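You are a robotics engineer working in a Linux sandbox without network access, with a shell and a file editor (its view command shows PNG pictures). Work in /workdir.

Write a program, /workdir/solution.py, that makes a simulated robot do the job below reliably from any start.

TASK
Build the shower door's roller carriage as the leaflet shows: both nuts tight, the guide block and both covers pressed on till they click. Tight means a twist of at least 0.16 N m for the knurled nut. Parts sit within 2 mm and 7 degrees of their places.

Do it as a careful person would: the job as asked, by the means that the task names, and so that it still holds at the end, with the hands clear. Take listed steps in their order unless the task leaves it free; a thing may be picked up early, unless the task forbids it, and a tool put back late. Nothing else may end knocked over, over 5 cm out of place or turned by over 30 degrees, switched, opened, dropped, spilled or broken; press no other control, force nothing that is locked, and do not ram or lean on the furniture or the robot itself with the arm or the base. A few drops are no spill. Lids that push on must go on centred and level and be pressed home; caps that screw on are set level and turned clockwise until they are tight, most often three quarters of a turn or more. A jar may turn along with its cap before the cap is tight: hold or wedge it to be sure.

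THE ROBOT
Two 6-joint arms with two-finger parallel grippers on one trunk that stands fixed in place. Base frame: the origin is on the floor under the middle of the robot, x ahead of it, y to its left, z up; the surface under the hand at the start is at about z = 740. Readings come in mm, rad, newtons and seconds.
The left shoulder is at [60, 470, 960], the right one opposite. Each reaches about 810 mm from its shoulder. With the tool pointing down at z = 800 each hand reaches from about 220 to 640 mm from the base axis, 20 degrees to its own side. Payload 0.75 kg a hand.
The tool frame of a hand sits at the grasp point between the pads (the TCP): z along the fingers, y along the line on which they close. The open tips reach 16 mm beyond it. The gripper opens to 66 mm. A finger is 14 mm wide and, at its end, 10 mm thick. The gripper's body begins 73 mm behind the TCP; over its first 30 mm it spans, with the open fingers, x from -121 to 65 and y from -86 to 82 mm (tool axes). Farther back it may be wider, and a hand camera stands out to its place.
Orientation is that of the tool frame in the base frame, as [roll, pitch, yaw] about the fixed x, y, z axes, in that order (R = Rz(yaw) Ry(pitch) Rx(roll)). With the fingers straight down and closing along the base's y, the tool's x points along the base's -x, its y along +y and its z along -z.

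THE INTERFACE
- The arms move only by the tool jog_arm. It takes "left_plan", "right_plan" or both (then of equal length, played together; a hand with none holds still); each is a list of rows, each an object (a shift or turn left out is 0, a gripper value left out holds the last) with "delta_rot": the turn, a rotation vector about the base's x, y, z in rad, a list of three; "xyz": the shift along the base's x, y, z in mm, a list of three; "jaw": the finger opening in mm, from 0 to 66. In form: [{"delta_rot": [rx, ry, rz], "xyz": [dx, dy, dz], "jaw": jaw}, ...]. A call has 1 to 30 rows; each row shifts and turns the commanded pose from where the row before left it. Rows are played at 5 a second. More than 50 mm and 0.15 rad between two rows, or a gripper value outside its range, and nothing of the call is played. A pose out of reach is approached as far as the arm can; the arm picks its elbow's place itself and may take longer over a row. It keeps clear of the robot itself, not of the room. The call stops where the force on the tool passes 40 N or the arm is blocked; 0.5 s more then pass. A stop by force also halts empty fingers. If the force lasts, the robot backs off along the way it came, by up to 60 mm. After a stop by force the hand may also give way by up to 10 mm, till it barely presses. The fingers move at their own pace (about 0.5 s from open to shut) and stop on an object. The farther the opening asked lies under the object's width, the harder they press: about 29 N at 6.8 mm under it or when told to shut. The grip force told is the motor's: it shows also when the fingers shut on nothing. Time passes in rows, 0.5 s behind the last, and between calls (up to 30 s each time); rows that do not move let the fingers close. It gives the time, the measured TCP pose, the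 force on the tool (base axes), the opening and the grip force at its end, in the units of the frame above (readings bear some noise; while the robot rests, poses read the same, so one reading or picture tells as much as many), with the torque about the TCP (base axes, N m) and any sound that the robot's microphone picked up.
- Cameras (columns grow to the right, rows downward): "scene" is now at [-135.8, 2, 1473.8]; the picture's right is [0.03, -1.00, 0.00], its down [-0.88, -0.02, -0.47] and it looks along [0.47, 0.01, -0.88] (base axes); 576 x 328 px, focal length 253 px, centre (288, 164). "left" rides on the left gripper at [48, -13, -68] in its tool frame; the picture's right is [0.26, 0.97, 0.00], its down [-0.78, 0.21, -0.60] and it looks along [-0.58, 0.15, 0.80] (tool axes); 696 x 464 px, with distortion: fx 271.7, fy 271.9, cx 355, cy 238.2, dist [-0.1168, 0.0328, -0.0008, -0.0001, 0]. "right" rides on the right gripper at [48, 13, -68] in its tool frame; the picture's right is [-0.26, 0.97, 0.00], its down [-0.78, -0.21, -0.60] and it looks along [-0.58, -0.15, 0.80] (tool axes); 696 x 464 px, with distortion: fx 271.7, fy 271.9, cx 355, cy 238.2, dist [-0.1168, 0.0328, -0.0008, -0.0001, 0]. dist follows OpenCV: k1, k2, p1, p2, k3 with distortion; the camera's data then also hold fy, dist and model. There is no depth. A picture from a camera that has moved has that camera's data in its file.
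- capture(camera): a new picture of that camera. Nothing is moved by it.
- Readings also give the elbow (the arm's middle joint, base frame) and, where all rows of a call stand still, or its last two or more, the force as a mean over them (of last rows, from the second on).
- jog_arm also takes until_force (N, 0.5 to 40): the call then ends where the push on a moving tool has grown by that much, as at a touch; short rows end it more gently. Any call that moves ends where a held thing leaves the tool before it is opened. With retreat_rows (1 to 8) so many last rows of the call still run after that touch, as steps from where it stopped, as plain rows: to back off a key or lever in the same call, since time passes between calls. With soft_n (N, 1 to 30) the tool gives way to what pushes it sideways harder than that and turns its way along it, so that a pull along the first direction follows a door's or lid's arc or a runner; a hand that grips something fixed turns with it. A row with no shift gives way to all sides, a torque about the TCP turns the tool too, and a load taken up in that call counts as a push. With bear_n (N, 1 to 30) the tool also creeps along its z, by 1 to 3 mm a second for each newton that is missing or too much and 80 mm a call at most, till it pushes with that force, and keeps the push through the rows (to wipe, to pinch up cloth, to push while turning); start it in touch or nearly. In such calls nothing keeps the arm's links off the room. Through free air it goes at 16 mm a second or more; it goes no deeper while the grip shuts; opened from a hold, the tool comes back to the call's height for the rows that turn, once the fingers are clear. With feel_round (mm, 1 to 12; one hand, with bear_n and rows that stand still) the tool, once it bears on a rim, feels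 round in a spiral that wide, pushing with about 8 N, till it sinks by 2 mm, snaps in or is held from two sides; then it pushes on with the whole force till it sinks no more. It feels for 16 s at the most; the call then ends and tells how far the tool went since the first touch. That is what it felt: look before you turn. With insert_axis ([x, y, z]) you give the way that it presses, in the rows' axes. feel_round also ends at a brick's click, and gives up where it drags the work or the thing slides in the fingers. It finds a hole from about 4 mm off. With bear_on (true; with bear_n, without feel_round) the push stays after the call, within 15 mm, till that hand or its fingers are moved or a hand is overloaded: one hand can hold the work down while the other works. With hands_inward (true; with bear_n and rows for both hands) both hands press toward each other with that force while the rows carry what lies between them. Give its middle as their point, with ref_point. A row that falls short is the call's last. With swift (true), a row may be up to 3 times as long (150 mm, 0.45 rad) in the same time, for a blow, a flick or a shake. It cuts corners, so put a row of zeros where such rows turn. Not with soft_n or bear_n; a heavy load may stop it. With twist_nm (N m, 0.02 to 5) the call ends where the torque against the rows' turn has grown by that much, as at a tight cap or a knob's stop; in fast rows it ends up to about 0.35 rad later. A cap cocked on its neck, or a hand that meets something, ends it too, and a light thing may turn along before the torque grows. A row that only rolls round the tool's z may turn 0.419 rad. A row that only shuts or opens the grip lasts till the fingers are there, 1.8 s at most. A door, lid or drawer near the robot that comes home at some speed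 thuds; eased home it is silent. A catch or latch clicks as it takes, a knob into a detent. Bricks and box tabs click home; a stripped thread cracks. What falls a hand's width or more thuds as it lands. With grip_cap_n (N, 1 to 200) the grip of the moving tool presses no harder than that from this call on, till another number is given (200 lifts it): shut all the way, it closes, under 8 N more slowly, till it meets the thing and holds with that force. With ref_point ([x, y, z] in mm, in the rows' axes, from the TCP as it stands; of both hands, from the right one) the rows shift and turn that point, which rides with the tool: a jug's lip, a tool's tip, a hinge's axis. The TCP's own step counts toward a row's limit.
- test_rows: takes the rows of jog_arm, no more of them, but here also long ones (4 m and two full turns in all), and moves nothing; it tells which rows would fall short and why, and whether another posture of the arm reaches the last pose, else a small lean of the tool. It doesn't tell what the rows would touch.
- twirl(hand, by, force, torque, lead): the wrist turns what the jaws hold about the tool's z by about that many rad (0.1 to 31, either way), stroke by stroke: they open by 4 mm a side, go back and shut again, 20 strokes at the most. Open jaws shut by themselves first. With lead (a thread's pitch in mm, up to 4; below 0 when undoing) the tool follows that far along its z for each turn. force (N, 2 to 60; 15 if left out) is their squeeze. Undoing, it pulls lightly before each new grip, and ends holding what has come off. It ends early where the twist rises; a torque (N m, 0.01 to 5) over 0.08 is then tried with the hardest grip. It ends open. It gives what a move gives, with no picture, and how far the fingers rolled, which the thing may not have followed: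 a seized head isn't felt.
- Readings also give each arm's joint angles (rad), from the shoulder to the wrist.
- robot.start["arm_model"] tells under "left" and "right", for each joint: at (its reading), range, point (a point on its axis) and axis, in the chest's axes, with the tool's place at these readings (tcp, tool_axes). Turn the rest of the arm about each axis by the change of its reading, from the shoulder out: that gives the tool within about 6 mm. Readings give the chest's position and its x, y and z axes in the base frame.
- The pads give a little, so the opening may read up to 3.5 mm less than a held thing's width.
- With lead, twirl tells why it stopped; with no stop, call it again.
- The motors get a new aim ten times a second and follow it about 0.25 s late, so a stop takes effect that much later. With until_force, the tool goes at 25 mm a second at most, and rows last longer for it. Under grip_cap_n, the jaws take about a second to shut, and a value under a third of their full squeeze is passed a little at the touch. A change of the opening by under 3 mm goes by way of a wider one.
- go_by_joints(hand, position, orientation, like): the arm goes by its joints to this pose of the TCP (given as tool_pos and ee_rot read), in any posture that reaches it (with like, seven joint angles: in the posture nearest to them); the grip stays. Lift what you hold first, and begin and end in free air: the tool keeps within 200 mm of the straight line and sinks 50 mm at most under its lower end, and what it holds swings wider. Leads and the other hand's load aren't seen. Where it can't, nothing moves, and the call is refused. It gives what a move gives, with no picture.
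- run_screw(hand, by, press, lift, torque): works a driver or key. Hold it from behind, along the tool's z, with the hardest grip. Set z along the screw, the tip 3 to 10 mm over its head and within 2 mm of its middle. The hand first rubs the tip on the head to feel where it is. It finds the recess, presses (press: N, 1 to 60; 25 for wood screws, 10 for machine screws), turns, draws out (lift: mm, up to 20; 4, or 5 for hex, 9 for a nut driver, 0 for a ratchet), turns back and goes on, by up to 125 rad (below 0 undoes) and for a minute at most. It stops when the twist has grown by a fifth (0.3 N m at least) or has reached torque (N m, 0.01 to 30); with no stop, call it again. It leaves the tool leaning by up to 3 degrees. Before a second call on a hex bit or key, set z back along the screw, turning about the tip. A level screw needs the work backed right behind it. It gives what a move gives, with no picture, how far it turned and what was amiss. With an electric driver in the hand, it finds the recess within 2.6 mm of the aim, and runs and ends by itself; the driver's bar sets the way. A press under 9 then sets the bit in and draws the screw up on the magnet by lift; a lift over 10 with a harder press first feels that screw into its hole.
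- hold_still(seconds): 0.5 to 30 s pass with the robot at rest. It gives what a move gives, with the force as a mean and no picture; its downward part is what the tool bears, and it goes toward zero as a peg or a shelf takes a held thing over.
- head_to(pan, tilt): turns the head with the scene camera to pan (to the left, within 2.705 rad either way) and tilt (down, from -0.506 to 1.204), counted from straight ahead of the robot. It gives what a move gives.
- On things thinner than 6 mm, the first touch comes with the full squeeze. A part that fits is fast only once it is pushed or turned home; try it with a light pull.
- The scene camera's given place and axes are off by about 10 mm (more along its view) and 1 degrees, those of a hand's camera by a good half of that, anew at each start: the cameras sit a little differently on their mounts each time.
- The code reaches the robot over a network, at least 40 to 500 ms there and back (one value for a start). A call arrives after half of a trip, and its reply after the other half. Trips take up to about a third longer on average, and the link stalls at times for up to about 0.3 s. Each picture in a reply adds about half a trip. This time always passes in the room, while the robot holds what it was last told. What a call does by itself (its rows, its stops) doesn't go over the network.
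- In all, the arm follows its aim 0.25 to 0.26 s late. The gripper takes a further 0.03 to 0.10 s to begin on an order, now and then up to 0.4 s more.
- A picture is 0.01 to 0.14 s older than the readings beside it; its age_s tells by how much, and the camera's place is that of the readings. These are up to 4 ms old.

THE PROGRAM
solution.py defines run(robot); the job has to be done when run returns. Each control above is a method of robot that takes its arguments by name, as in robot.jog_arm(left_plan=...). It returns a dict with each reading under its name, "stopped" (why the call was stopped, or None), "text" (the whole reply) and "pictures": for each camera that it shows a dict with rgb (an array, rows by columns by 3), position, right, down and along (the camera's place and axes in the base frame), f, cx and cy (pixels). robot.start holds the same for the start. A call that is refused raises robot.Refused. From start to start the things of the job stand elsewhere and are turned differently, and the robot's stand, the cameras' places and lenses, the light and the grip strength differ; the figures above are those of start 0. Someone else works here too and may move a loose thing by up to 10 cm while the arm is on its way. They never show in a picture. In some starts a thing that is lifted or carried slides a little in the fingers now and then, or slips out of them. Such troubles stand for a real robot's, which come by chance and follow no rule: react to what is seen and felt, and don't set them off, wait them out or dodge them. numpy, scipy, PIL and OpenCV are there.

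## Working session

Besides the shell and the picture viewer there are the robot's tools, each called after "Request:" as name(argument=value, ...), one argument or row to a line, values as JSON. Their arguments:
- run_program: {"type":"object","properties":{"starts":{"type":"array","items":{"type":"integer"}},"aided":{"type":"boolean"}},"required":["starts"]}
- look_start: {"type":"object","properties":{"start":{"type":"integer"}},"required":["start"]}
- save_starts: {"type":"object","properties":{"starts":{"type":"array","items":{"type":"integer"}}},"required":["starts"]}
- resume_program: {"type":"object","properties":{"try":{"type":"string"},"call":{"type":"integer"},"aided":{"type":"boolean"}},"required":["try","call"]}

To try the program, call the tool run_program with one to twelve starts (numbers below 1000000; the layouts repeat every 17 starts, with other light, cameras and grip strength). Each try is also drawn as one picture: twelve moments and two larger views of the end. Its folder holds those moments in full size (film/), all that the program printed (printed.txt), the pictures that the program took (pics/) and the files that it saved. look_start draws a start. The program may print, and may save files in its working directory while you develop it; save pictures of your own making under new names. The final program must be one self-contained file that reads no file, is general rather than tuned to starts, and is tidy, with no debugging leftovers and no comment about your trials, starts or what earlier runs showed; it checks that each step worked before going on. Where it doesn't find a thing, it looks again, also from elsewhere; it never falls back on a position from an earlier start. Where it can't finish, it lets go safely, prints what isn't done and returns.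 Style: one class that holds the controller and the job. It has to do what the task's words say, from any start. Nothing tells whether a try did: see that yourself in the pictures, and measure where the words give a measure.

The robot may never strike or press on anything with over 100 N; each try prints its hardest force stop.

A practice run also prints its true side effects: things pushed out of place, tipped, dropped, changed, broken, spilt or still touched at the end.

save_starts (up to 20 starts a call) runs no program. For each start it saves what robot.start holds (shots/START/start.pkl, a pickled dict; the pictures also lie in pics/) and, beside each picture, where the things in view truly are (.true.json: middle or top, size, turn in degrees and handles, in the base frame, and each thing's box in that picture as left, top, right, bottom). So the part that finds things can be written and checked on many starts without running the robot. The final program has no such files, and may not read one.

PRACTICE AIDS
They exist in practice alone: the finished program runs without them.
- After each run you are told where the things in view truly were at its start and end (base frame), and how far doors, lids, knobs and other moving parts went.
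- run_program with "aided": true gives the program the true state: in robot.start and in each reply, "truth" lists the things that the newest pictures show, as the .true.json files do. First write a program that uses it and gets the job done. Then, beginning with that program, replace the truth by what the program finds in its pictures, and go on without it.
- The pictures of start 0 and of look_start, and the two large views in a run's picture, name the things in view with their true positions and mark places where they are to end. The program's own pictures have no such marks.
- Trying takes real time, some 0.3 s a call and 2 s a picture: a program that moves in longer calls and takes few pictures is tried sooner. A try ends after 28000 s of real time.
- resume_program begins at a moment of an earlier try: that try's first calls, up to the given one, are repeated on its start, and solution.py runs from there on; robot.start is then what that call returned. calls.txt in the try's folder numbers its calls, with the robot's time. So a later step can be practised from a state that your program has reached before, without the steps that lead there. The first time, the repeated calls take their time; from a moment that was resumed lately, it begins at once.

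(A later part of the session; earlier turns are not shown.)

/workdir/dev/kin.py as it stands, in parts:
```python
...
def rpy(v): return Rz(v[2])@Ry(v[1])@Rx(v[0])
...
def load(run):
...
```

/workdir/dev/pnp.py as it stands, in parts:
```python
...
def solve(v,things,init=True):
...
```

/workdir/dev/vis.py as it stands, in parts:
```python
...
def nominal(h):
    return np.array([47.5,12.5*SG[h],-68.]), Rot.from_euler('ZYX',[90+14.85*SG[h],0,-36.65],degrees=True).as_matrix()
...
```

```bash
cd /workdir
cd dev; cat > p1_geom.py <<'E'
"""Builds the shower door's roller carriage with two soft arms and their hand cameras.

Lengths are in mm and angles in rad. A pose is a 4 x 4 matrix. The arms are calibrated
against the plate and the parts, and every grasp and fit is measured anew from close by.
"""
from types import SimpleNamespace

import cv2
import numpy as np
from scipy.optimize import least_squares
from scipy.spatial.transform import Rotation

TABLE = 740.0
WORK_AREA = ((180.0, 720.0), (-520.0, 520.0))
HANDS = ("left", "right")
UP = np.array([0.0, 0.0, 1.0])

# The arms.
SHOULDER = {"left": np.array([60.0, 470.0, 960.0]), "right": np.array([60.0, -470.0, 960.0])}
UPPER_ARM = np.array([60.0, 0.0, 300.0])
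FOREARM = 300.0
WRIST_TO_TCP = 199.8
REACH = 590.0
STIFFNESS = np.array([75.0, 100.0, 150.0, 10.0, 12.0, 3.0])
# How far a joint's command leads the joint while it turns one way or the other.
LEAD_UP = np.array([0.003, 0.009, -0.003, 0.004, 0.010, 0.006])
LEAD_DOWN = np.array([-0.003, -0.032, -0.017, -0.006, -0.002, -0.006])
JOINT_STEP = np.array([0.0006, 0.0012, 0.0015, 0.002, 0.002, 0.005])

# A finger in the tool frame, with y counted from its pad.
OPEN = 66.0
TIP = 16.0
FINGER_EDGES = np.array([[14.17, 14.19, -12.0], [8.98, 0.3, 16.44], [-0.97, -0.07, 15.56],
                         [-23.33, 6.17, -45.0]])
FINGER_HULLS = (
    np.array([[9.7, -0.6, 17.0], [-1.6, -0.6, 16.3], [15.3, 14.8, -11.5], [18.0, 21.0, -25.0],
              [-28.0, 6.0, -55.0], [-36.0, 9.0, -72.0], [20.0, 25.0, -60.0], [24.0, 3.0, -40.0]]),
    np.array([[17.0, 18.0, -21.0], [20.0, 30.0, -26.0], [22.0, 36.0, -34.0], [20.0, 42.0, -52.0],
              [-12.0, 52.0, -72.0], [-30.0, 9.0, -72.0], [22.0, 5.0, -32.0], [15.0, 5.0, -60.0]]))

# The parts: radius, height, circles (radius, height) and walls (radius, from, to) that show,
# how high above the part's foot the fingertips end, and its foot's height once fitted.
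PARTS = {
    "block": SimpleNamespace(radius=11.0, height=26.0, tips=12.0, seat=10.0),
    "ring": SimpleNamespace(radius=9.6, height=10.0, tips=1.8, seat=10.0,
                            circles=[(9.7, 10.0), (5.5, 10.0), (9.7, 0.0)], walls=[(9.7, 0.0, 10.0)]),
    "bearing": SimpleNamespace(radius=14.5, height=14.0, tips=3.0, seat=20.0,
                               circles=[(14.35, 14.0), (12.25, 14.0), (9.05, 14.0), (5.67, 14.0)],
                               walls=[(14.5, 0.0, 14.0)]),
    "wheel": SimpleNamespace(radius=27.8, height=18.0, tips=2.0, seat=20.0,
                             circles=[(27.8, 18.0), (12.0, 18.0)], walls=[]),
    "nut": SimpleNamespace(radius=13.5, height=14.0, tips=6.0, seat=34.0,
                           circles=[(13.5, 14.0), (4.03, 14.0)], walls=[(13.5, 4.0, 14.0)]),
    "cover": SimpleNamespace(radius=17.5, height=21.0, tips=7.0, seat=38.5,
                             circles=[(16.35, 20.0)], walls=[(17.5, 0.0, 19.0)]),
}
STEPS = ("block", "ring", "bearing", "wheel", "nut", "cover")

# The plate, in a frame under its middle with x along its length.
PLATE_HALF = (85.0, 29.0)
PLATE_TOP = 10.0
AXLES = ((-52.0, 0.0), (52.0, 0.0))
SHANK_TOP, AXLE_TOP = 34.0, 56.0
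PEG, PEG_TOP = (0.0, -16.3), 22.0


# ---------------------------------------------------------------- poses and kinematics

def pose_of(position=(0.0, 0.0, 0.0), rotation=None):
    pose = np.eye(4)
    pose[:3, 3] = position
    if rotation is not None:
        pose[:3, :3] = rotation
    return pose


def turn(vector):
    return Rotation.from_rotvec(vector).as_matrix()


def rot_y(angle):
    c, s = np.cos(angle), np.sin(angle)
    return np.array([[c, 0.0, s], [0.0, 1.0, 0.0], [-s, 0.0, c]])


def rot_z(angle):
    c, s = np.cos(angle), np.sin(angle)
    return np.array([[c, -s, 0.0], [s, c, 0.0], [0.0, 0.0, 1.0]])


def wrap(angle, period=2 * np.pi):
    return (angle + period / 2) % period - period / 2


def heading(vector):
    return np.arctan2(vector[1], vector[0])


def apply(pose, points):
    return np.asarray(points, float) @ pose[:3, :3].T + pose[:3, 3]


def nudged(pose, step):
    """The pose shifted by step[:3] and turned about its own origin by step[3:], if given."""
    rotation = pose[:3, :3] if len(step) == 3 else turn(step[3:]) @ pose[:3, :3]
    return pose_of(pose[:3, 3] + step[:3], rotation)


def difference(pose, origin):
    """The step that nudges origin to pose."""
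    rotation = Rotation.from_matrix(pose[:3, :3] @ origin[:3, :3].T)
    return np.r_[pose[:3, 3] - origin[:3, 3], rotation.as_rotvec()]


def pointing_down(yaw, lean=0.0):
    """Tool axes with the camera facing along yaw and the fingers leaning the same way."""
    return rot_z(yaw) @ rot_y(np.pi - lean)


def forward(hand, q):
    upper = rot_z(q[0]) @ rot_y(q[1])
    fore = upper @ rot_y(q[2])
    tool = fore @ rot_z(q[3]) @ rot_y(q[4]) @ rot_z(q[5])
    reach = upper @ UPPER_ARM + FOREARM * fore[:, 2] + WRIST_TO_TCP * tool[:, 2]
    return pose_of(SHOULDER[hand] + reach, tool)


def wrist_of(hand, pose):
    return pose[:3, 3] - WRIST_TO_TCP * pose[:3, 2] - SHOULDER[hand]


def inverse(hand, pose):
    wrist = wrist_of(hand, pose)
    upper, kink = np.linalg.norm(UPPER_ARM), np.arctan2(UPPER_ARM[0], UPPER_ARM[2])
    cosine = (wrist @ wrist - upper ** 2 - FOREARM ** 2) / (2 * upper * FOREARM)
    bend = np.arccos(np.clip(cosine, -1.0, 1.0))
    lift = (np.arctan2(np.hypot(*wrist[:2]), wrist[2])
            - np.arctan2(FOREARM * np.sin(bend), upper + FOREARM * np.cos(bend)))
    rest = (rot_z(heading(wrist)) @ rot_y(lift + bend)).T @ pose[:3, :3]
    return np.array([heading(wrist), lift - kink, bend + kink, heading(rest[:, 2]),
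                     np.arccos(rest[2, 2]), np.arctan2(rest[2, 1], -rest[2, 0])])


def jacobian(hand, q):
    here = forward(hand, q)
    return np.column_stack([difference(forward(hand, q + step), here) / 1e-5
                            for step in 1e-5 * np.eye(6)])


def reaches(hand, pose, limit=REACH):
    q = inverse(hand, pose)
    return (260.0 < np.linalg.norm(wrist_of(hand, pose)) < limit and q[1] < 1.15
            and abs(q[3]) < 1.2 and 0.3 < q[4] < 2.1 and abs(q[5]) < 2.8)
E
cat > p2_vision.py <<'E'


# ---------------------------------------------------------------- pictures

def project(view, points):
    local = (np.asarray(points) - view.pose[:3, 3]) @ view.pose[:3, :3]
    depth = np.maximum(local[..., 2], 1.0)
    x, y = local[..., 0] / depth, local[..., 1] / depth
    k1, k2, p1, p2, k3 = view.dist
    r = x * x + y * y
    gain = 1 + r * (k1 + r * (k2 + r * k3))
    bent = np.stack([x * gain + 2 * p1 * x * y + p2 * (r + 2 * x * x),
                     y * gain + p1 * (r + 2 * y * y) + 2 * p2 * x * y], -1)
    return np.clip(bent * view.focal + view.centre, -5000.0, 5000.0)


def sample(image, pixels):
    grid = np.asarray(pixels, np.float32)
    rows = grid.reshape(-1, grid.shape[-2], 2)
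    values = cv2.remap(image, rows[..., 0], rows[..., 1], cv2.INTER_LINEAR)
    return values.reshape(grid.shape[:-1] + image.shape[2:])


def shows(view, points):
    """Which points lie in the picture and not behind the fingers or what they hold."""
    return sample(view.free, project(view, points)) > 0.99


def mask_out(view, corners):
    """Marks the convex body with these corners as hiding what lies behind it."""
    share = np.linspace(0.0, 1.0, 5)[:, None, None, None]
    points = (corners[:, None] * share + corners[None] * (1 - share)).reshape(-1, 3)
    cv2.fillConvexPoly(view.free, cv2.convexHull(np.round(project(view, points)).astype(np.int32)), 0.0)


def finger_points(points, opening, side):
    return (points + (0.0, opening / 2, 0.0)) * (1, side, 1)


def line(start, end, count, margin=0.12):
    """Points on a straight edge, each row a position and a tangent."""
    start, run = np.array(start, float), np.subtract(end, start)
    share = np.linspace(margin, 1 - margin, count)[:, None]
    return np.hstack([start + share * run, np.tile(run / np.linalg.norm(run), (count, 1))])


def circle(middle, radius, height, count=None):
    angle = np.linspace(0, 2 * np.pi, count or int(12 + 1.5 * radius), endpoint=False)
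    c, s = np.cos(angle), np.sin(angle)
    return np.column_stack([middle[0] + radius * c, middle[1] + radius * s, height + 0 * c,
                            -s, c, 0 * c])


def wall(middle, radius, low, high, eye):
    """The two outlines of an upright cylinder as seen from eye."""
    to_eye = eye[:2] - middle
    spread = np.arccos(min(1.0, radius / np.linalg.norm(to_eye)))
    feet = [middle + radius * rot_z(heading(to_eye) + side * spread)[:2, 0] for side in (-1, 1)]
    count = int(2 + (high - low) / 4)
    return np.vstack([line((*foot, low), (*foot, high), count) for foot in feet])


def rectangle(middle, half_x, half_y, height, spacing):
    corners = np.array([(-1, -1), (1, -1), (1, 1), (-1, 1), (-1, -1)]) * (half_x, half_y) + middle
    lengths = np.linalg.norm(np.diff(corners, axis=0), axis=1)
    return np.vstack([line((*a, height), (*b, height), int(2 + length / spacing), min(0.25, 2.5 / length))
                      for a, b, length in zip(corners, corners[1:], lengths)])


def square_walls(middle, half, low, high, eye):
    """The two outlines of an upright square post as seen from eye."""
    corners = np.array([(-1, -1), (1, -1), (1, 1), (-1, 1)]) * half + middle
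    bearing = wrap(heading((corners - eye[:2]).T) - heading(middle - eye[:2]))
    return np.vstack([line((*corners[i], low), (*corners[i], high), int(2 + (high - low) / 4))
                      for i in (bearing.argmin(), bearing.argmax())])


def unhidden(edges, solids, eye):
    """Drops the edge points that upright cylinders (middle, radius, from, to) hide from eye."""
    ray = eye - edges[:, :3]
    keep = np.ones(len(edges), bool)
    for middle, radius, low, high in solids:
        first = np.maximum((low - edges[:, 2]) / ray[:, 2], 0.0)
        last = (high - 0.3 - edges[:, 2]) / ray[:, 2]
        off = edges[:, :2] - middle
        nearest = -(off * ray[:, :2]).sum(1) / ((ray[:, :2] ** 2).sum(1) + 1e-9)
        nearest = np.minimum(np.maximum(nearest, first), last)
        keep &= (last < first) | (np.linalg.norm(off + nearest[:, None] * ray[:, :2], axis=1) > radius - 0.3)
    return edges[keep]


def part_shape(kind, eye, middle=(0.0, 0.0), foot=0.0):
    """The edges and the solids of a part."""
    part, middle = PARTS[kind], np.array(middle)
    top = foot + part.height
    if kind == "block":
        edges = [rectangle(middle, part.radius - 0.3, part.radius - 0.3, top - 0.3, 3.0),
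                 square_walls(middle, part.radius - 0.3, foot, top, eye)]
        return edges, [(middle, part.radius + 1.5, foot, top - 0.5)]
    edges = [circle(middle, radius, foot + height) for radius, height in part.circles]
    edges += [wall(middle, radius, foot + low, foot + high, eye) for radius, low, high in part.walls]
    top = foot + part.circles[0][1]
    if kind == "wheel":
        return edges, [(middle, part.radius, foot, top - 4.0)]
    return edges, [(middle, part.radius, foot, top)]


def part_outline(kind):
    def outline(eye):
        edges, solids = part_shape(kind, eye)
        return unhidden(np.vstack(edges), solids, eye)
    return outline


def peg_outline(eye):
    return np.vstack([rectangle(np.array(PEG), 2.65, 2.65, PEG_TOP, 4.0),
                      square_walls(np.array(PEG), 3.87, PLATE_TOP, PEG_TOP - 2.0, eye)])


def plate_outline(fitted=(), peg=True):
    """The outline of the plate with the fitted parts, given as (kind, middle, foot)."""
    def outline(eye):
        edges = [rectangle(np.zeros(2), PLATE_HALF[0] - 1.3, PLATE_HALF[1] - 1.3, PLATE_TOP, 6.0)]
        edges += [peg_outline(eye)] if peg else []
        solids = []
        for axle in np.array(AXLES):
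            edges += [wall(axle, 4.75, PLATE_TOP, SHANK_TOP, eye), circle(axle, 4.75, PLATE_TOP),
                      circle(axle, 4.75, SHANK_TOP), wall(axle, 3.75, SHANK_TOP + 4.0, AXLE_TOP, eye),
                      circle(axle, 2.8, AXLE_TOP)]
            solids += [(axle, 4.75, PLATE_TOP, SHANK_TOP), (axle, 3.75, SHANK_TOP, AXLE_TOP)]
        for kind, middle, foot in fitted:
            more_edges, more_solids = part_shape(kind, eye, middle, foot)
            edges, solids = edges + more_edges, solids + more_solids
        return unhidden(np.vstack(edges), solids, eye)
    return outline


def finger_outline(opening):
    pieces = []
    for side in (-1, 1):
        corners = finger_points(FINGER_EDGES, opening, side)
        for start, end, count in zip(corners, corners[1:], (14, 8, 20)):
            pieces.append(line(start, end, count) * (1, 1, 1, -side, -side, -side))
    return np.vstack(pieces)


def edge_normals(view, points, tangents):
    pixels = project(view, points)
    along = project(view, points + 0.05 * tangents) - pixels
    along /= np.linalg.norm(along, axis=1, keepdims=True) + 1e-12
    return pixels, along[:, ::-1] * (1, -1)


def find_edges(view, pixels, normals, span, rising=False):
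    """Offset along each normal of the strongest edge within span pixels, and its strength."""
    steps = np.arange(-span - 0.5, span + 0.51, 0.5)
    across = pixels[:, None] + normals[:, None] * steps[:, None]
    along = normals[:, None, ::-1] * (-1, 1)
    profile = sum(sample(view.image, across + k * along) for k in (-1, 0, 1)) / 3
    slope, steps = profile[:, 2:] - profile[:, :-2], steps[1:-1]
    slope = slope.mean(-1) if rising else np.linalg.norm(slope, axis=-1)
    best = np.argmax(slope * (1 - 0.4 * (steps / span) ** 2), axis=1)
    inner = np.clip(best, 1, len(steps) - 2)
    a, b, c = (slope[np.arange(len(best)), inner + k] for k in (-1, 0, 1))
    offset = steps[inner] + 0.5 * np.clip(0.5 * (a - c) / np.minimum(a - 2 * b + c, -1e-6), -1, 1)
    return offset, np.where(best == inner, b, 0.0)


def fit_outline(view, outline, guess, doubt, spans=(4, 2.5, 1.5, 1.5), start=None, rising=False):
    """Fits a thing's pose to the edges in a picture, given a guess and its six standard errors.

    Gives the pose, what the picture tells about it (information matrix), the share of the
    outline that is in view, and the share of that which lies on an edge.
    """
    pose = guess if start is None else start
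    prior = np.diag(1 / np.square(doubt))
    for span in spans:
        edges = outline(apply(np.linalg.inv(pose), view.pose[:3, 3]))
        seen = shows(view, apply(pose, edges[:, :3]))
        if seen.sum() < 8:
            return SimpleNamespace(pose=pose, information=np.zeros((6, 6)), seen=0.0, match=0.0)
        local = edges[seen, :3]
        pixels, normals = edge_normals(view, apply(pose, local), edges[seen, 3:] @ pose[:3, :3].T)
        offset, strength = find_edges(view, pixels, normals, span, rising)
        found = pixels + normals * offset[:, None]
        trust = np.clip((strength - 4.0) / 8.0, 0.0, 1.0) / 0.4 ** 2
        for scale in (span / 2, span / 3, span / 4):
            points = apply(pose, local)
            pixels = project(view, points)
            miss = ((found - pixels) * normals).sum(1)
            slope = np.column_stack([((project(view, points + 0.01 * axis) - pixels) * normals).sum(1)
                                     for axis in np.eye(3)]) / 0.01
            slope = np.hstack([slope, np.cross(points - pose[:3, 3], slope)])
            weighted = slope.T * trust / (1 + (miss / scale) ** 2)
            information = weighted @ slope
            pull = weighted @ miss - prior @ difference(pose, guess)
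            pose = nudged(pose, np.linalg.solve(information + prior, pull))
    match = np.mean((np.abs(miss) < 0.9) & (strength > 8.0))
    return SimpleNamespace(pose=pose, information=information, seen=seen.mean(), match=match)


def best_shift(view, edges, pose, shifts, rising=False):
    """Of the given shifts of a thing, the one that puts its outline on the strongest edges."""
    points = apply(pose, edges[:, :3])
    _, normals = edge_normals(view, points, edges[:, 3:] @ pose[:3, :3].T)
    soft = cv2.GaussianBlur(np.sqrt(view.image), (0, 0), 1.5 if rising else 0.8)
    normals *= 3.0 if rising else 1.2
    scores = []
    for batch in np.array_split(shifts, 1 + len(shifts) // 4000):
        pixels = project(view, points + batch[:, None])
        step = sample(soft, pixels + normals) - sample(soft, pixels - normals)
        step = step.mean(-1) if rising else np.linalg.norm(step, axis=-1)
        free = sample(view.free, pixels) > 0.99
        scores.append((np.clip(step, -3.0, 3.0) * free).sum(1) / (free.sum(1) + 0.2 * len(points)))
    return shifts[np.concatenate(scores).argmax()]


def grid(*axes):
    return np.stack(np.meshgrid(*axes, indexing="ij"), -1)


def top_view(view, height, step, radius=330.0):
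    """The table around the camera as seen from straight above: colours, what shows, places."""
    axes = [np.arange(max(low, min(at, high) - radius), min(high, max(at, low) + radius), step)
            for (low, high), at in zip(WORK_AREA, view.pose[:2, 3])]
    places = grid(*axes, [TABLE + height])[:, :, 0]
    pixels = project(view, places)
    near = np.linalg.norm(places[..., :2] - view.pose[:2, 3], axis=-1) < radius
    return sample(view.image, pixels), near & (sample(view.free, pixels) > 0.99), places


def warmth(colours):
    return np.log((colours[..., 0] + 6.0) / (colours[..., 2] + 6.0))


def wood_colour(view):
    """The typical colour of the table top in this picture."""
    colours = view.image[view.free > 0.99][::7]
    return np.median(colours[warmth(colours) >= np.percentile(warmth(colours), 50)], axis=0)


def find_plate(view):
    """A rough pose of the plate, up to half a turn, as the best grey rectangle on the wood."""
    step = 2.5
    colours, valid, places = top_view(view, PLATE_TOP, step)
    grey = np.clip((warmth(view.wood) - warmth(colours) - 0.1) / 0.2, 0.0, 1.0)
    lit = colours.mean(-1) > 0.35 * view.wood.mean()
    plate_like = ((grey * lit - 0.4) * valid).astype(np.float32)
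    wood_like = ((0.4 - np.maximum(grey, ~lit)) * valid).astype(np.float32)
    spots = grid(*[np.arange(-46, 47) * step] * 2)
    best, pose = 0.3, None
    for yaw in np.arange(0.0, np.pi, 0.1):
        outside = (np.abs(spots @ rot_z(yaw)[:2, :2]) - PLATE_HALF).max(-1)
        body, rim = outside < 0, (outside > 2) & (outside < 16)
        score = (cv2.filter2D(plate_like, -1, np.float32(body / body.sum()), borderType=cv2.BORDER_CONSTANT)
                 + cv2.filter2D(wood_like, -1, np.float32(rim / rim.sum()), borderType=cv2.BORDER_CONSTANT))
        if score.max() > best:
            best = score.max()
            pose = pose_of((*places.reshape(-1, 3)[score.argmax(), :2], TABLE), rot_z(yaw))
    return pose, best
E
cat > off.py <<'E'
"""offline helpers"""
import pickle,glob,json,sys,time
exec(open('/workdir/dev/p1_geom.py').read()+open('/workdir/dev/p2_vision.py').read())
np.set_printoptions(precision=2,suppress=True,linewidth=220)
import kin, vis
FM=pickle.load(open('/workdir/dev/finger.pkl','rb'))[1]
def oldview(rgb,tool,mount,w):
    img=rgb.astype(np.float32); v=SimpleNamespace(image=img,pose=tool@mount,focal=vis.F,centre=vis.C0,dist=vis.DIST,free=np.pad(np.ones((458,690),np.float32),3))
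    for hull in FINGER_HULLS:
        for sd in(-1,1): mask_out(v,apply(tool,finger_points(hull,w,sd)))
    v.wood=wood_colour(v); g=150/v.wood.mean(); v.image*=g; v.wood*=g
    return v
def omount(s,h):
    x=FM[f'{s}{h}']; t,R=vis.nominal(h); return pose_of(t+x[:3],turn(x[3:])@R)
def draw(v,items,zoom=1,tint=True):
    im=np.clip(v.image[...,::-1],0,255).copy()
    if tint: im[v.free<.5]=im[v.free<.5]*.8+[40,0,0]
    im=cv2.resize(im.astype(np.uint8),None,fx=zoom,fy=zoom,interpolation=cv2.INTER_CUBIC if zoom>1 else cv2.INTER_AREA)
    for outline,pose,col in items:
        P=apply(pose,outline(apply(np.linalg.inv(pose),v.pose[:3,3]))[:,:3])
        for u in project(v,P)[shows(v,P)]: cv2.circle(im,tuple(np.round((u+.5)*zoom-.5).astype(int)),1 if zoom>1.5 else 0,col,-1)
    return im
def sheet(ims,n,f='/tmp/a.png'):
    ims=list(ims); ims+=[ims[0]*0]*(-len(ims)%n); cv2.imwrite(f,np.vstack([np.hstack(ims[i:i+n]) for i in range(0,len(ims),n)]))
E
cat > t4.py <<'E'
from off import *
ims=[]
for s in range(17):
    d=pickle.load(open(f'../shots/{s}/start.pkl','rb')); tr=[t for t in json.load(open(f'../shots/{s}/pics/000_scene.true.json'))['things'] if 'plate' in t['name']][0]
    for h in HANDS:
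        v=oldview(d['pictures'][h]['rgb'],pose_of(d[h+'_tool_pos'],kin.rpy(d[h+'_ee_rot'])),omount(s,h),66)
        t=time.time(); p,sc=find_plate(v)
        if p is None: continue
        f=fit_outline(v,plate_outline(peg=False),p,[10,10,10,.06,.06,.1],spans=(8,6,4,2.5,1.5,1.5))
        pg=[fit_outline(v,peg_outline,f.pose@pose_of(rotation=rot_z(a)),[.3,.3,.3,.001,.001,.001],spans=(1.5,)).match for a in(0,np.pi)]
        print(s,h[0],'%.2f seen %.2f match %.2f'%(sc,f.seen,f.match),np.round(f.pose[:2,3]-tr['centre'][:2]),'%.0f'%np.degrees(wrap(heading(f.pose[:,0])-np.radians(tr['yaw']))),np.array(pg),'%.2fs'%(time.time()-t))
        if len(ims)<6 and s>10: ims.append(draw(v,[(plate_outline(),f.pose,(0,0,255))],.7))
sheet(ims,3)
E
export OMP_NUM_THREADS=1 OPENBLAS_NUM_THREADS=1; python3 t4.py
```

```text
0 l 0.45 seen 0.53 match 0.80 [-16.   1.] -1 [1. 0.] 0.93s
0 r 0.54 seen 0.57 match 0.93 [11.  7.] 0 [0.8 0. ] 0.79s
1 l 0.84 seen 1.00 match 0.94 [12. 12.] -175 [0.  0.9] 0.81s
1 r 0.83 seen 0.96 match 0.89 [-18.   1.] -178 [0. 1.] 0.88s
2 l 0.56 seen 0.56 match 0.98 [-10.  24.] -4 [1. 0.] 0.95s
2 r 0.71 seen 0.57 match 0.83 [18. -8.] -0 [0.65 0.  ] 0.86s
3 r 0.40 seen 1.00 match 0.40 [ 297. -207.] 1 [0.1 0.5] 0.88s
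4 l 0.39 seen 1.00 match 0.37 [405. 124.] 90 [0.   0.15] 0.89s
4 r 0.58 seen 1.00 match 0.40 [ 307. -161.] 172 [0.4 0. ] 0.89s
5 l 0.72 seen 0.76 match 0.83 [-16.   3.] -177 [0. 1.] 0.91s
5 r 0.82 seen 0.96 match 0.94 [-13.  -7.] 179 [0.2 1. ] 0.87s
6 r 0.88 seen 1.00 match 0.74 [2. 7.] 2 [0.55 0.  ] 0.84s
7 l 0.65 seen 0.60 match 0.93 [2. 2.] 1 [0.9 0. ] 0.96s
7 r 0.61 seen 0.55 match 0.90 [-11.   7.] 1 [0.85 0.  ] 0.88s
8 l 0.71 seen 1.00 match 0.85 [ 8. 18.] -0 [0.85 0.  ] 0.92s
8 r 0.46 seen 0.50 match 0.92 [ 4. -5.] 177 [0. 0.] 1.11s
9 l 0.39 seen 0.54 match 0.88 [ 3. 17.] -2 [0.8 0. ] 0.92s
9 r 0.65 seen 0.59 match 0.92 [-2. 12.] 1 [1. 0.] 0.90s
10 r 0.47 seen 1.00 match 0.41 [357. -93.] -161 [0.25 0.3 ] 0.92s
11 l 0.91 seen 1.00 match 0.78 [-4. -2.] 179 [0.   0.85] 0.98s
11 r 0.85 seen 1.00 match 0.77 [-2. -8.] -178 [0.  0.6] 1.01s
12 l 0.89 seen 1.00 match 0.77 [-2. 14.] 3 [0.55 0.  ] 0.92s
12 r 0.66 seen 0.59 match 0.86 [ -1. -22.] 6 [0.95 0.  ] 0.92s
13 l 0.79 seen 0.68 match 0.81 [-17.  -0.] 177 [0.   0.95] 0.90s
13 r 0.78 seen 0.99 match 0.86 [  4. -12.] -175 [0.  0.9] 0.96s
14 l 0.48 seen 0.50 match 0.75 [ 3. -7.] 178 [0.  0.9] 0.94s
14 r 0.59 seen 0.56 match 0.70 [14. -2.] 174 [0.   0.65] 0.92s
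15 l 0.86 seen 1.00 match 0.89 [-6. 24.] 179 [0. 1.] 0.88s
15 r 0.90 seen 1.00 match 0.88 [-14.  13.] 177 [0.   0.55] 0.89s
16 l 0.81 seen 1.00 match 0.64 [-1. 22.] 1 [0.75 0.  ] 0.90s
16 r 0.90 seen 1.00 match 0.89 [-0. -2.] -0 [0.75 0.  ] 0.84s
```

```bash
cd /workdir/dev; export OMP_NUM_THREADS=1 OPENBLAS_NUM_THREADS=1; cat > mkviews.py <<'E'
from off import *
V=[]
for s in range(17):
    d=pickle.load(open(f'../shots/{s}/start.pkl','rb'))
    th={}
    for c in('scene','left','right'):
        for t in json.load(open(f'../shots/{s}/pics/000_{c}.true.json'))['things']: th[tuple(t['centre'])]=t
    th=list(th.values()); tr=[t for t in th if 'plate' in t['name']][0]
    for h in HANDS:
        v=oldview(d['pictures'][h]['rgb'],pose_of(d[h+'_tool_pos'],kin.rpy(d[h+'_ee_rot'])),omount(s,h),66)
        p,sc=find_plate(v)
        if p is None: continue
        f=fit_outline(v,plate_outline(peg=False),p,[10,10,10,.06,.06,.1],spans=(8,6,4,2.5,1.5,1.5))
        if f.match<.6: continue
        y=np.radians(tr['yaw']); y+=np.pi*(abs(wrap(heading(f.pose[:,0])-y))>1.5)
        v.pose=pose_of((*tr['centre'][:2],740),rot_z(y))@np.linalg.inv(f.pose)@v.pose
        v.things=[(t['name'].split()[-1],np.array(t['centre'][:2]),t['yaw']) for t in th]; v.name=f'{s}{h}'; v.image=v.image.astype(np.float16); v.free=v.free.astype(np.float16); V.append(v)
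out=pickle.load(open('ba.pkl','rb'))
for run in out:
    st,_=kin.load(run)
    for o in out[run]:
        if o.np>=4 and o.med<.35 and (o.d['n']%4==0 and run[2]=='4' or o.d['tag']=='close' and o.d['n']<312):
            m=pose_of(o.tm,o.Rm); v=oldview(cv2.imread(o.d['file'])[...,::-1],pose_of(o.t,o.R)@np.linalg.inv(m),m,o.d['read'][o.h+'_width'])
            v.things=[(t['name'].split()[-1],np.array(t['centre'][:2]),t['yaw']) for t in st['truth']]; v.name=f'{run}:{o.d["n"]}'; v.image=v.image.astype(np.float16); v.free=v.free.astype(np.float16); V.append(v)
pickle.dump(V,open('views.pkl','wb')); print(len(V))
E
python3 mkviews.py
cat >> p2_vision.py <<'E'


def roundness(colours, valid, radii):
    """For each radius, a map of how well a circle around each pixel lies on edges."""
    soft = cv2.GaussianBlur(colours, (0, 0), 0.7)
    gx, gy = cv2.Sobel(soft, -1, 0, 1) / 8, cv2.Sobel(soft, -1, 1, 0) / 8
    weight = cv2.erode(np.float32(valid), np.ones((5, 5))) / ((gx * gx + gy * gy).sum(-1) + 6.0 ** 2)
    straight, diagonal = (gx * gx - gy * gy).sum(-1) * weight, 2 * (gx * gy).sum(-1) * weight
    maps = {}
    for radius in radii:
        x, y = np.moveaxis(grid(*[np.arange(-int(radius) - 4, int(radius) + 5)] * 2), -1, 0)
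        distance = np.hypot(x, y) + 1e-9
        band = np.exp(-0.5 * (distance - radius) ** 2)
        band /= band.sum() * distance ** 2
        maps[radius] = (cv2.filter2D(straight, -1, np.float32(band * (x * x - y * y)))
                        + cv2.filter2D(diagonal, -1, np.float32(band * 2 * x * y)))
    return maps


def peaks(score, least, apart):
    """Indices of the local maxima above least, best first."""
    highest = cv2.dilate(score, np.ones((apart, apart)))
    found = np.argwhere((score >= highest) & (score > least))
    return [tuple(i) for i in found[np.argsort(-score[tuple(found.T)])]]


def tint(view, pose, inner, outer, height):
    """Lightness, warmth and redness of a level ring on a thing, relative to the wood."""
    points = apply(pose, np.vstack([circle((0, 0), radius, height, 24)[:, :3]
                                    for radius in np.linspace(inner, outer, 3)]))
    seen = shows(view, points)
    if seen.sum() < 10:
        return np.full(3, np.nan)
    r, g, b = np.log((sample(view.image, project(view, points[seen])) + 6.0) / (view.wood + 6.0)).T
    return np.median([(r + g + b) / 3, r - b, r - g], axis=1)
E
cat > t5.py <<'E'
from off import *
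V=pickle.load(open('views.pkl','rb')); F={}; crops={}
for v in V:
    v.image=v.image.astype(np.float32); v.free=v.free.astype(np.float32)
    for k,c,yaw in v.things:
        if k not in PARTS: continue
        p=pose_of((*c,740),rot_z(np.radians(yaw))); ol=part_outline(k); eye=apply(np.linalg.inv(p),v.pose[:3,3])
        if np.hypot(*eye[:2])>300 or not shows(v,apply(p,circle((0,0),PARTS[k].radius+2,PARTS[k].height)[:,:3])).all(): continue
        p=nudged(p,best_shift(v,ol(eye),p,grid(np.arange(-8,8.1,1.),np.arange(-8,8.1,1.),[0]).reshape(-1,3)))
        f=fit_outline(v,ol,p,[3,3,1,.001,.001,.05],spans=(2,1.5,1.5)); H=PARTS[k].height; R=PARTS[k].radius
        band={'ring':(6.7,8.6),'bearing':(10.2,11.2),'wheel':(14,25),'nut':(6,12),'cover':(2,14),'block':(1,8)}[k]
        hole={'ring':(0,4),'bearing':(6.8,8),'wheel':(0,10),'nut':(0,2.5),'cover':(0,3),'block':(0,3)}[k]
        F.setdefault(k,[]).append(np.r_[f.match,tint(v,f.pose,*band,H),tint(v,f.pose,*hole,H),tint(v,f.pose,R+10,R+20,0)])
        u=project(v,apply(f.pose,[0,0,H/2])); s=(R+9)*272/np.linalg.norm(eye)
        im=draw(v,[(ol,f.pose,(0,0,255))],2); crops.setdefault(k,[]).append((f.match,cv2.resize(cv2.getRectSubPix(im,(int(4*s),int(4*s)),tuple(2*u)),(110,110))))
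    v.image=v.free=None
for k in F:
    A=np.array(F[k]); print(k,len(A)); print(np.nanpercentile(A,[0,5,50,95,100],axis=0))
sheet([c[1] for k in crops for c in sorted(crops[k],key=lambda c:c[0])[:8]+crops[k][::len(crops[k])//5][:5]],13)
E
python3 t5.py
```

```text
Traceback (most recent call last):
  File "/workdir/dev/mkviews.py", line 22, in <module>
    if o.np>=4 and o.med<.35 and (o.d['n']%4==0 and run[2]=='4' or o.d['tag']=='close' and o.d['n']<312):
                                                                   ~~~^^^^^^^
KeyError: 'tag'
Traceback (most recent call last):
  File "/workdir/dev/t5.py", line 2, in <module>
    V=pickle.load(open('views.pkl','rb')); F={}; crops={}
                  ~~~~^^^^^^^^^^^^^^^^^^
FileNotFoundError: [Errno 2] No such file or directory: 'views.pkl'
```

View /tmp/a.png

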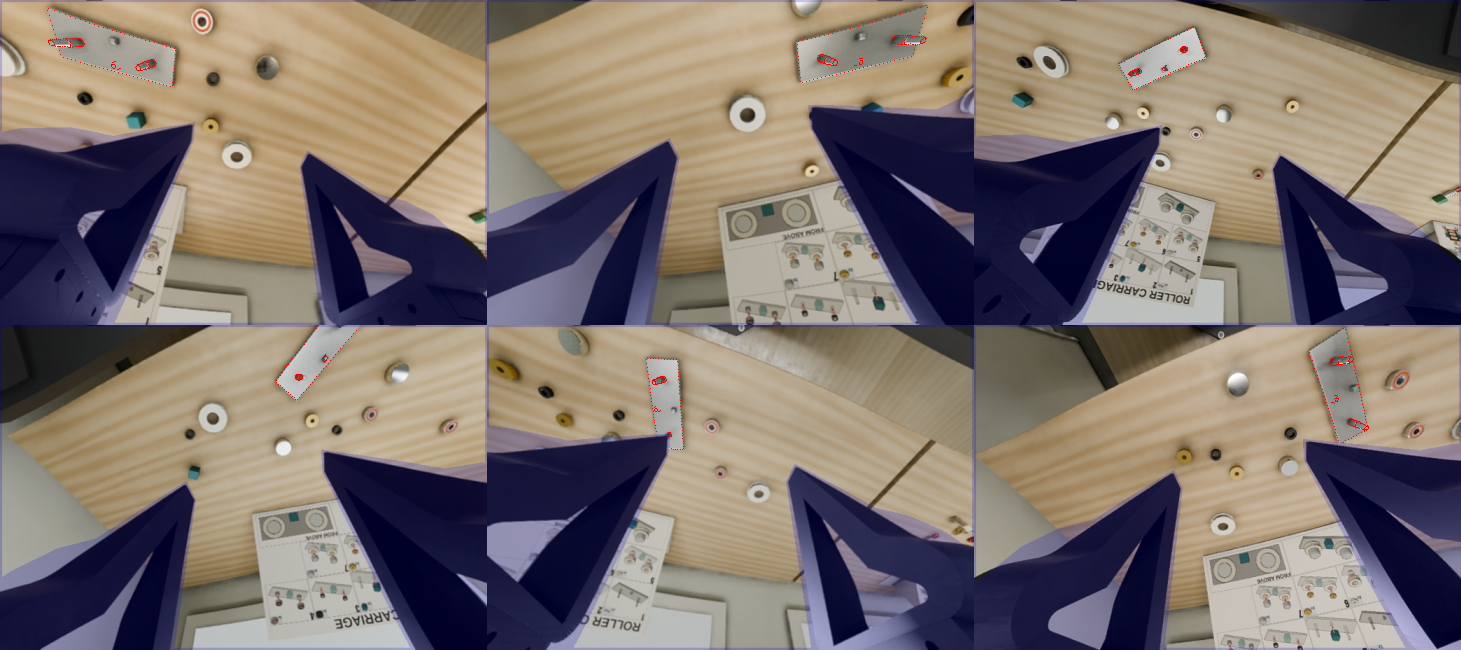

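```bash
cd /workdir/dev; export OMP_NUM_THREADS=1 OPENBLAS_NUM_THREADS=1; sed -i "s/o.d\['tag'\]=='close'/o.d.get('tag')=='close'/" mkviews.py; python3 mkviews.py && python3 t5.py
```

```text
50
ring 50
[[ 0.38 -1.89 -0.46 -0.16 -3.22 -0.4  -0.16 -0.12 -0.21 -0.06]
 [ 0.6  -1.3  -0.39 -0.15 -3.08 -0.34 -0.14 -0.04 -0.16 -0.05]
 [ 0.9  -0.88 -0.29 -0.1  -1.16  0.06  0.02  0.05 -0.05 -0.01]
 [ 0.96 -0.49 -0.    0.   -0.58  0.19  0.06  0.16  0.01  0.01]
 [ 0.99 -0.29  0.09  0.02 -0.23  0.25  0.11  0.28  0.09  0.03]]
bearing 46
[[ 0.49 -0.97 -0.14  0.02 -0.14 -0.4  -0.13 -0.05 -0.14 -0.04]
 [ 0.58 -0.63 -0.04  0.04 -0.1  -0.37 -0.12 -0.02 -0.12 -0.03]
 [ 0.84 -0.3   0.39  0.37  0.1  -0.26 -0.05  0.05 -0.06 -0.01]
 [ 1.   -0.04  1.29  0.67  0.39 -0.04  0.03  0.12  0.01  0.  ]
 [ 1.    0.09  2.29  0.8   0.49 -0.    0.13  0.15  0.01  0.  ]]
wheel 34
[[ 0.45  0.23 -0.4  -0.14 -1.3  -0.1  -0.06 -0.04 -0.17 -0.05]
 [ 0.81  0.24 -0.39 -0.14 -1.13 -0.07 -0.05  0.   -0.16 -0.04]
 [ 0.99  0.31 -0.32 -0.11 -0.66  0.11  0.03  0.06 -0.06 -0.02]
 [ 1.    0.39 -0.26 -0.09 -0.43  0.25  0.07  0.16 -0.01 -0.  ]
 [ 1.    0.44 -0.22 -0.07 -0.23  0.31  0.09  0.24  0.    0.  ]]
nut 51
[[ 0.6  -0.64 -0.38 -0.13 -2.31  0.11 -0.01 -0.1  -0.28 -0.08]
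 [ 0.82 -0.57 -0.25 -0.09 -2.2   0.26  0.1  -0.07 -0.14 -0.04]
 [ 0.95  0.07  0.14  0.   -1.53  1.57  0.3   0.03 -0.04 -0.01]
 [ 1.    0.42  0.83  0.08 -0.74  2.21  0.39  0.16  0.04  0.01]
 [ 1.    0.5   0.87  0.11  0.14  2.43  0.42  0.23  0.06  0.02]]
cover 47
[[ 0.33 -1.22 -0.41 -0.18 -1.54 -0.41 -0.19 -0.11 -0.14 -0.05]
 [ 0.49 -0.8  -0.4  -0.17 -0.78 -0.4  -0.17 -0.08 -0.12 -0.03]
 [ 0.79 -0.02 -0.32 -0.13 -0.02 -0.33 -0.13  0.04 -0.05 -0.01]
 [ 0.9   0.42 -0.19 -0.11  0.42 -0.19 -0.1   0.13  0.02  0.01]
 [ 0.92  0.45 -0.16 -0.09  0.45 -0.16 -0.05  0.18  0.04  0.01]]
block 16
[[ 0.67 -1.54 -1.3  -1.01 -1.66 -1.31 -1.02 -0.09 -0.22 -0.07]
 [ 0.77 -0.7  -1.27 -0.99 -0.73 -1.27 -0.99 -0.08 -0.21 -0.06]
 [ 0.96 -0.19 -0.97 -0.66 -0.19 -0.97 -0.67  0.01 -0.06 -0.02]
 [ 1.    0.07 -0.63 -0.45  0.06 -0.63 -0.45  0.14  0.02  0.  ]
 [ 1.    0.11 -0.57 -0.35  0.12 -0.57 -0.35  0.18  0.04  0.01]]
```

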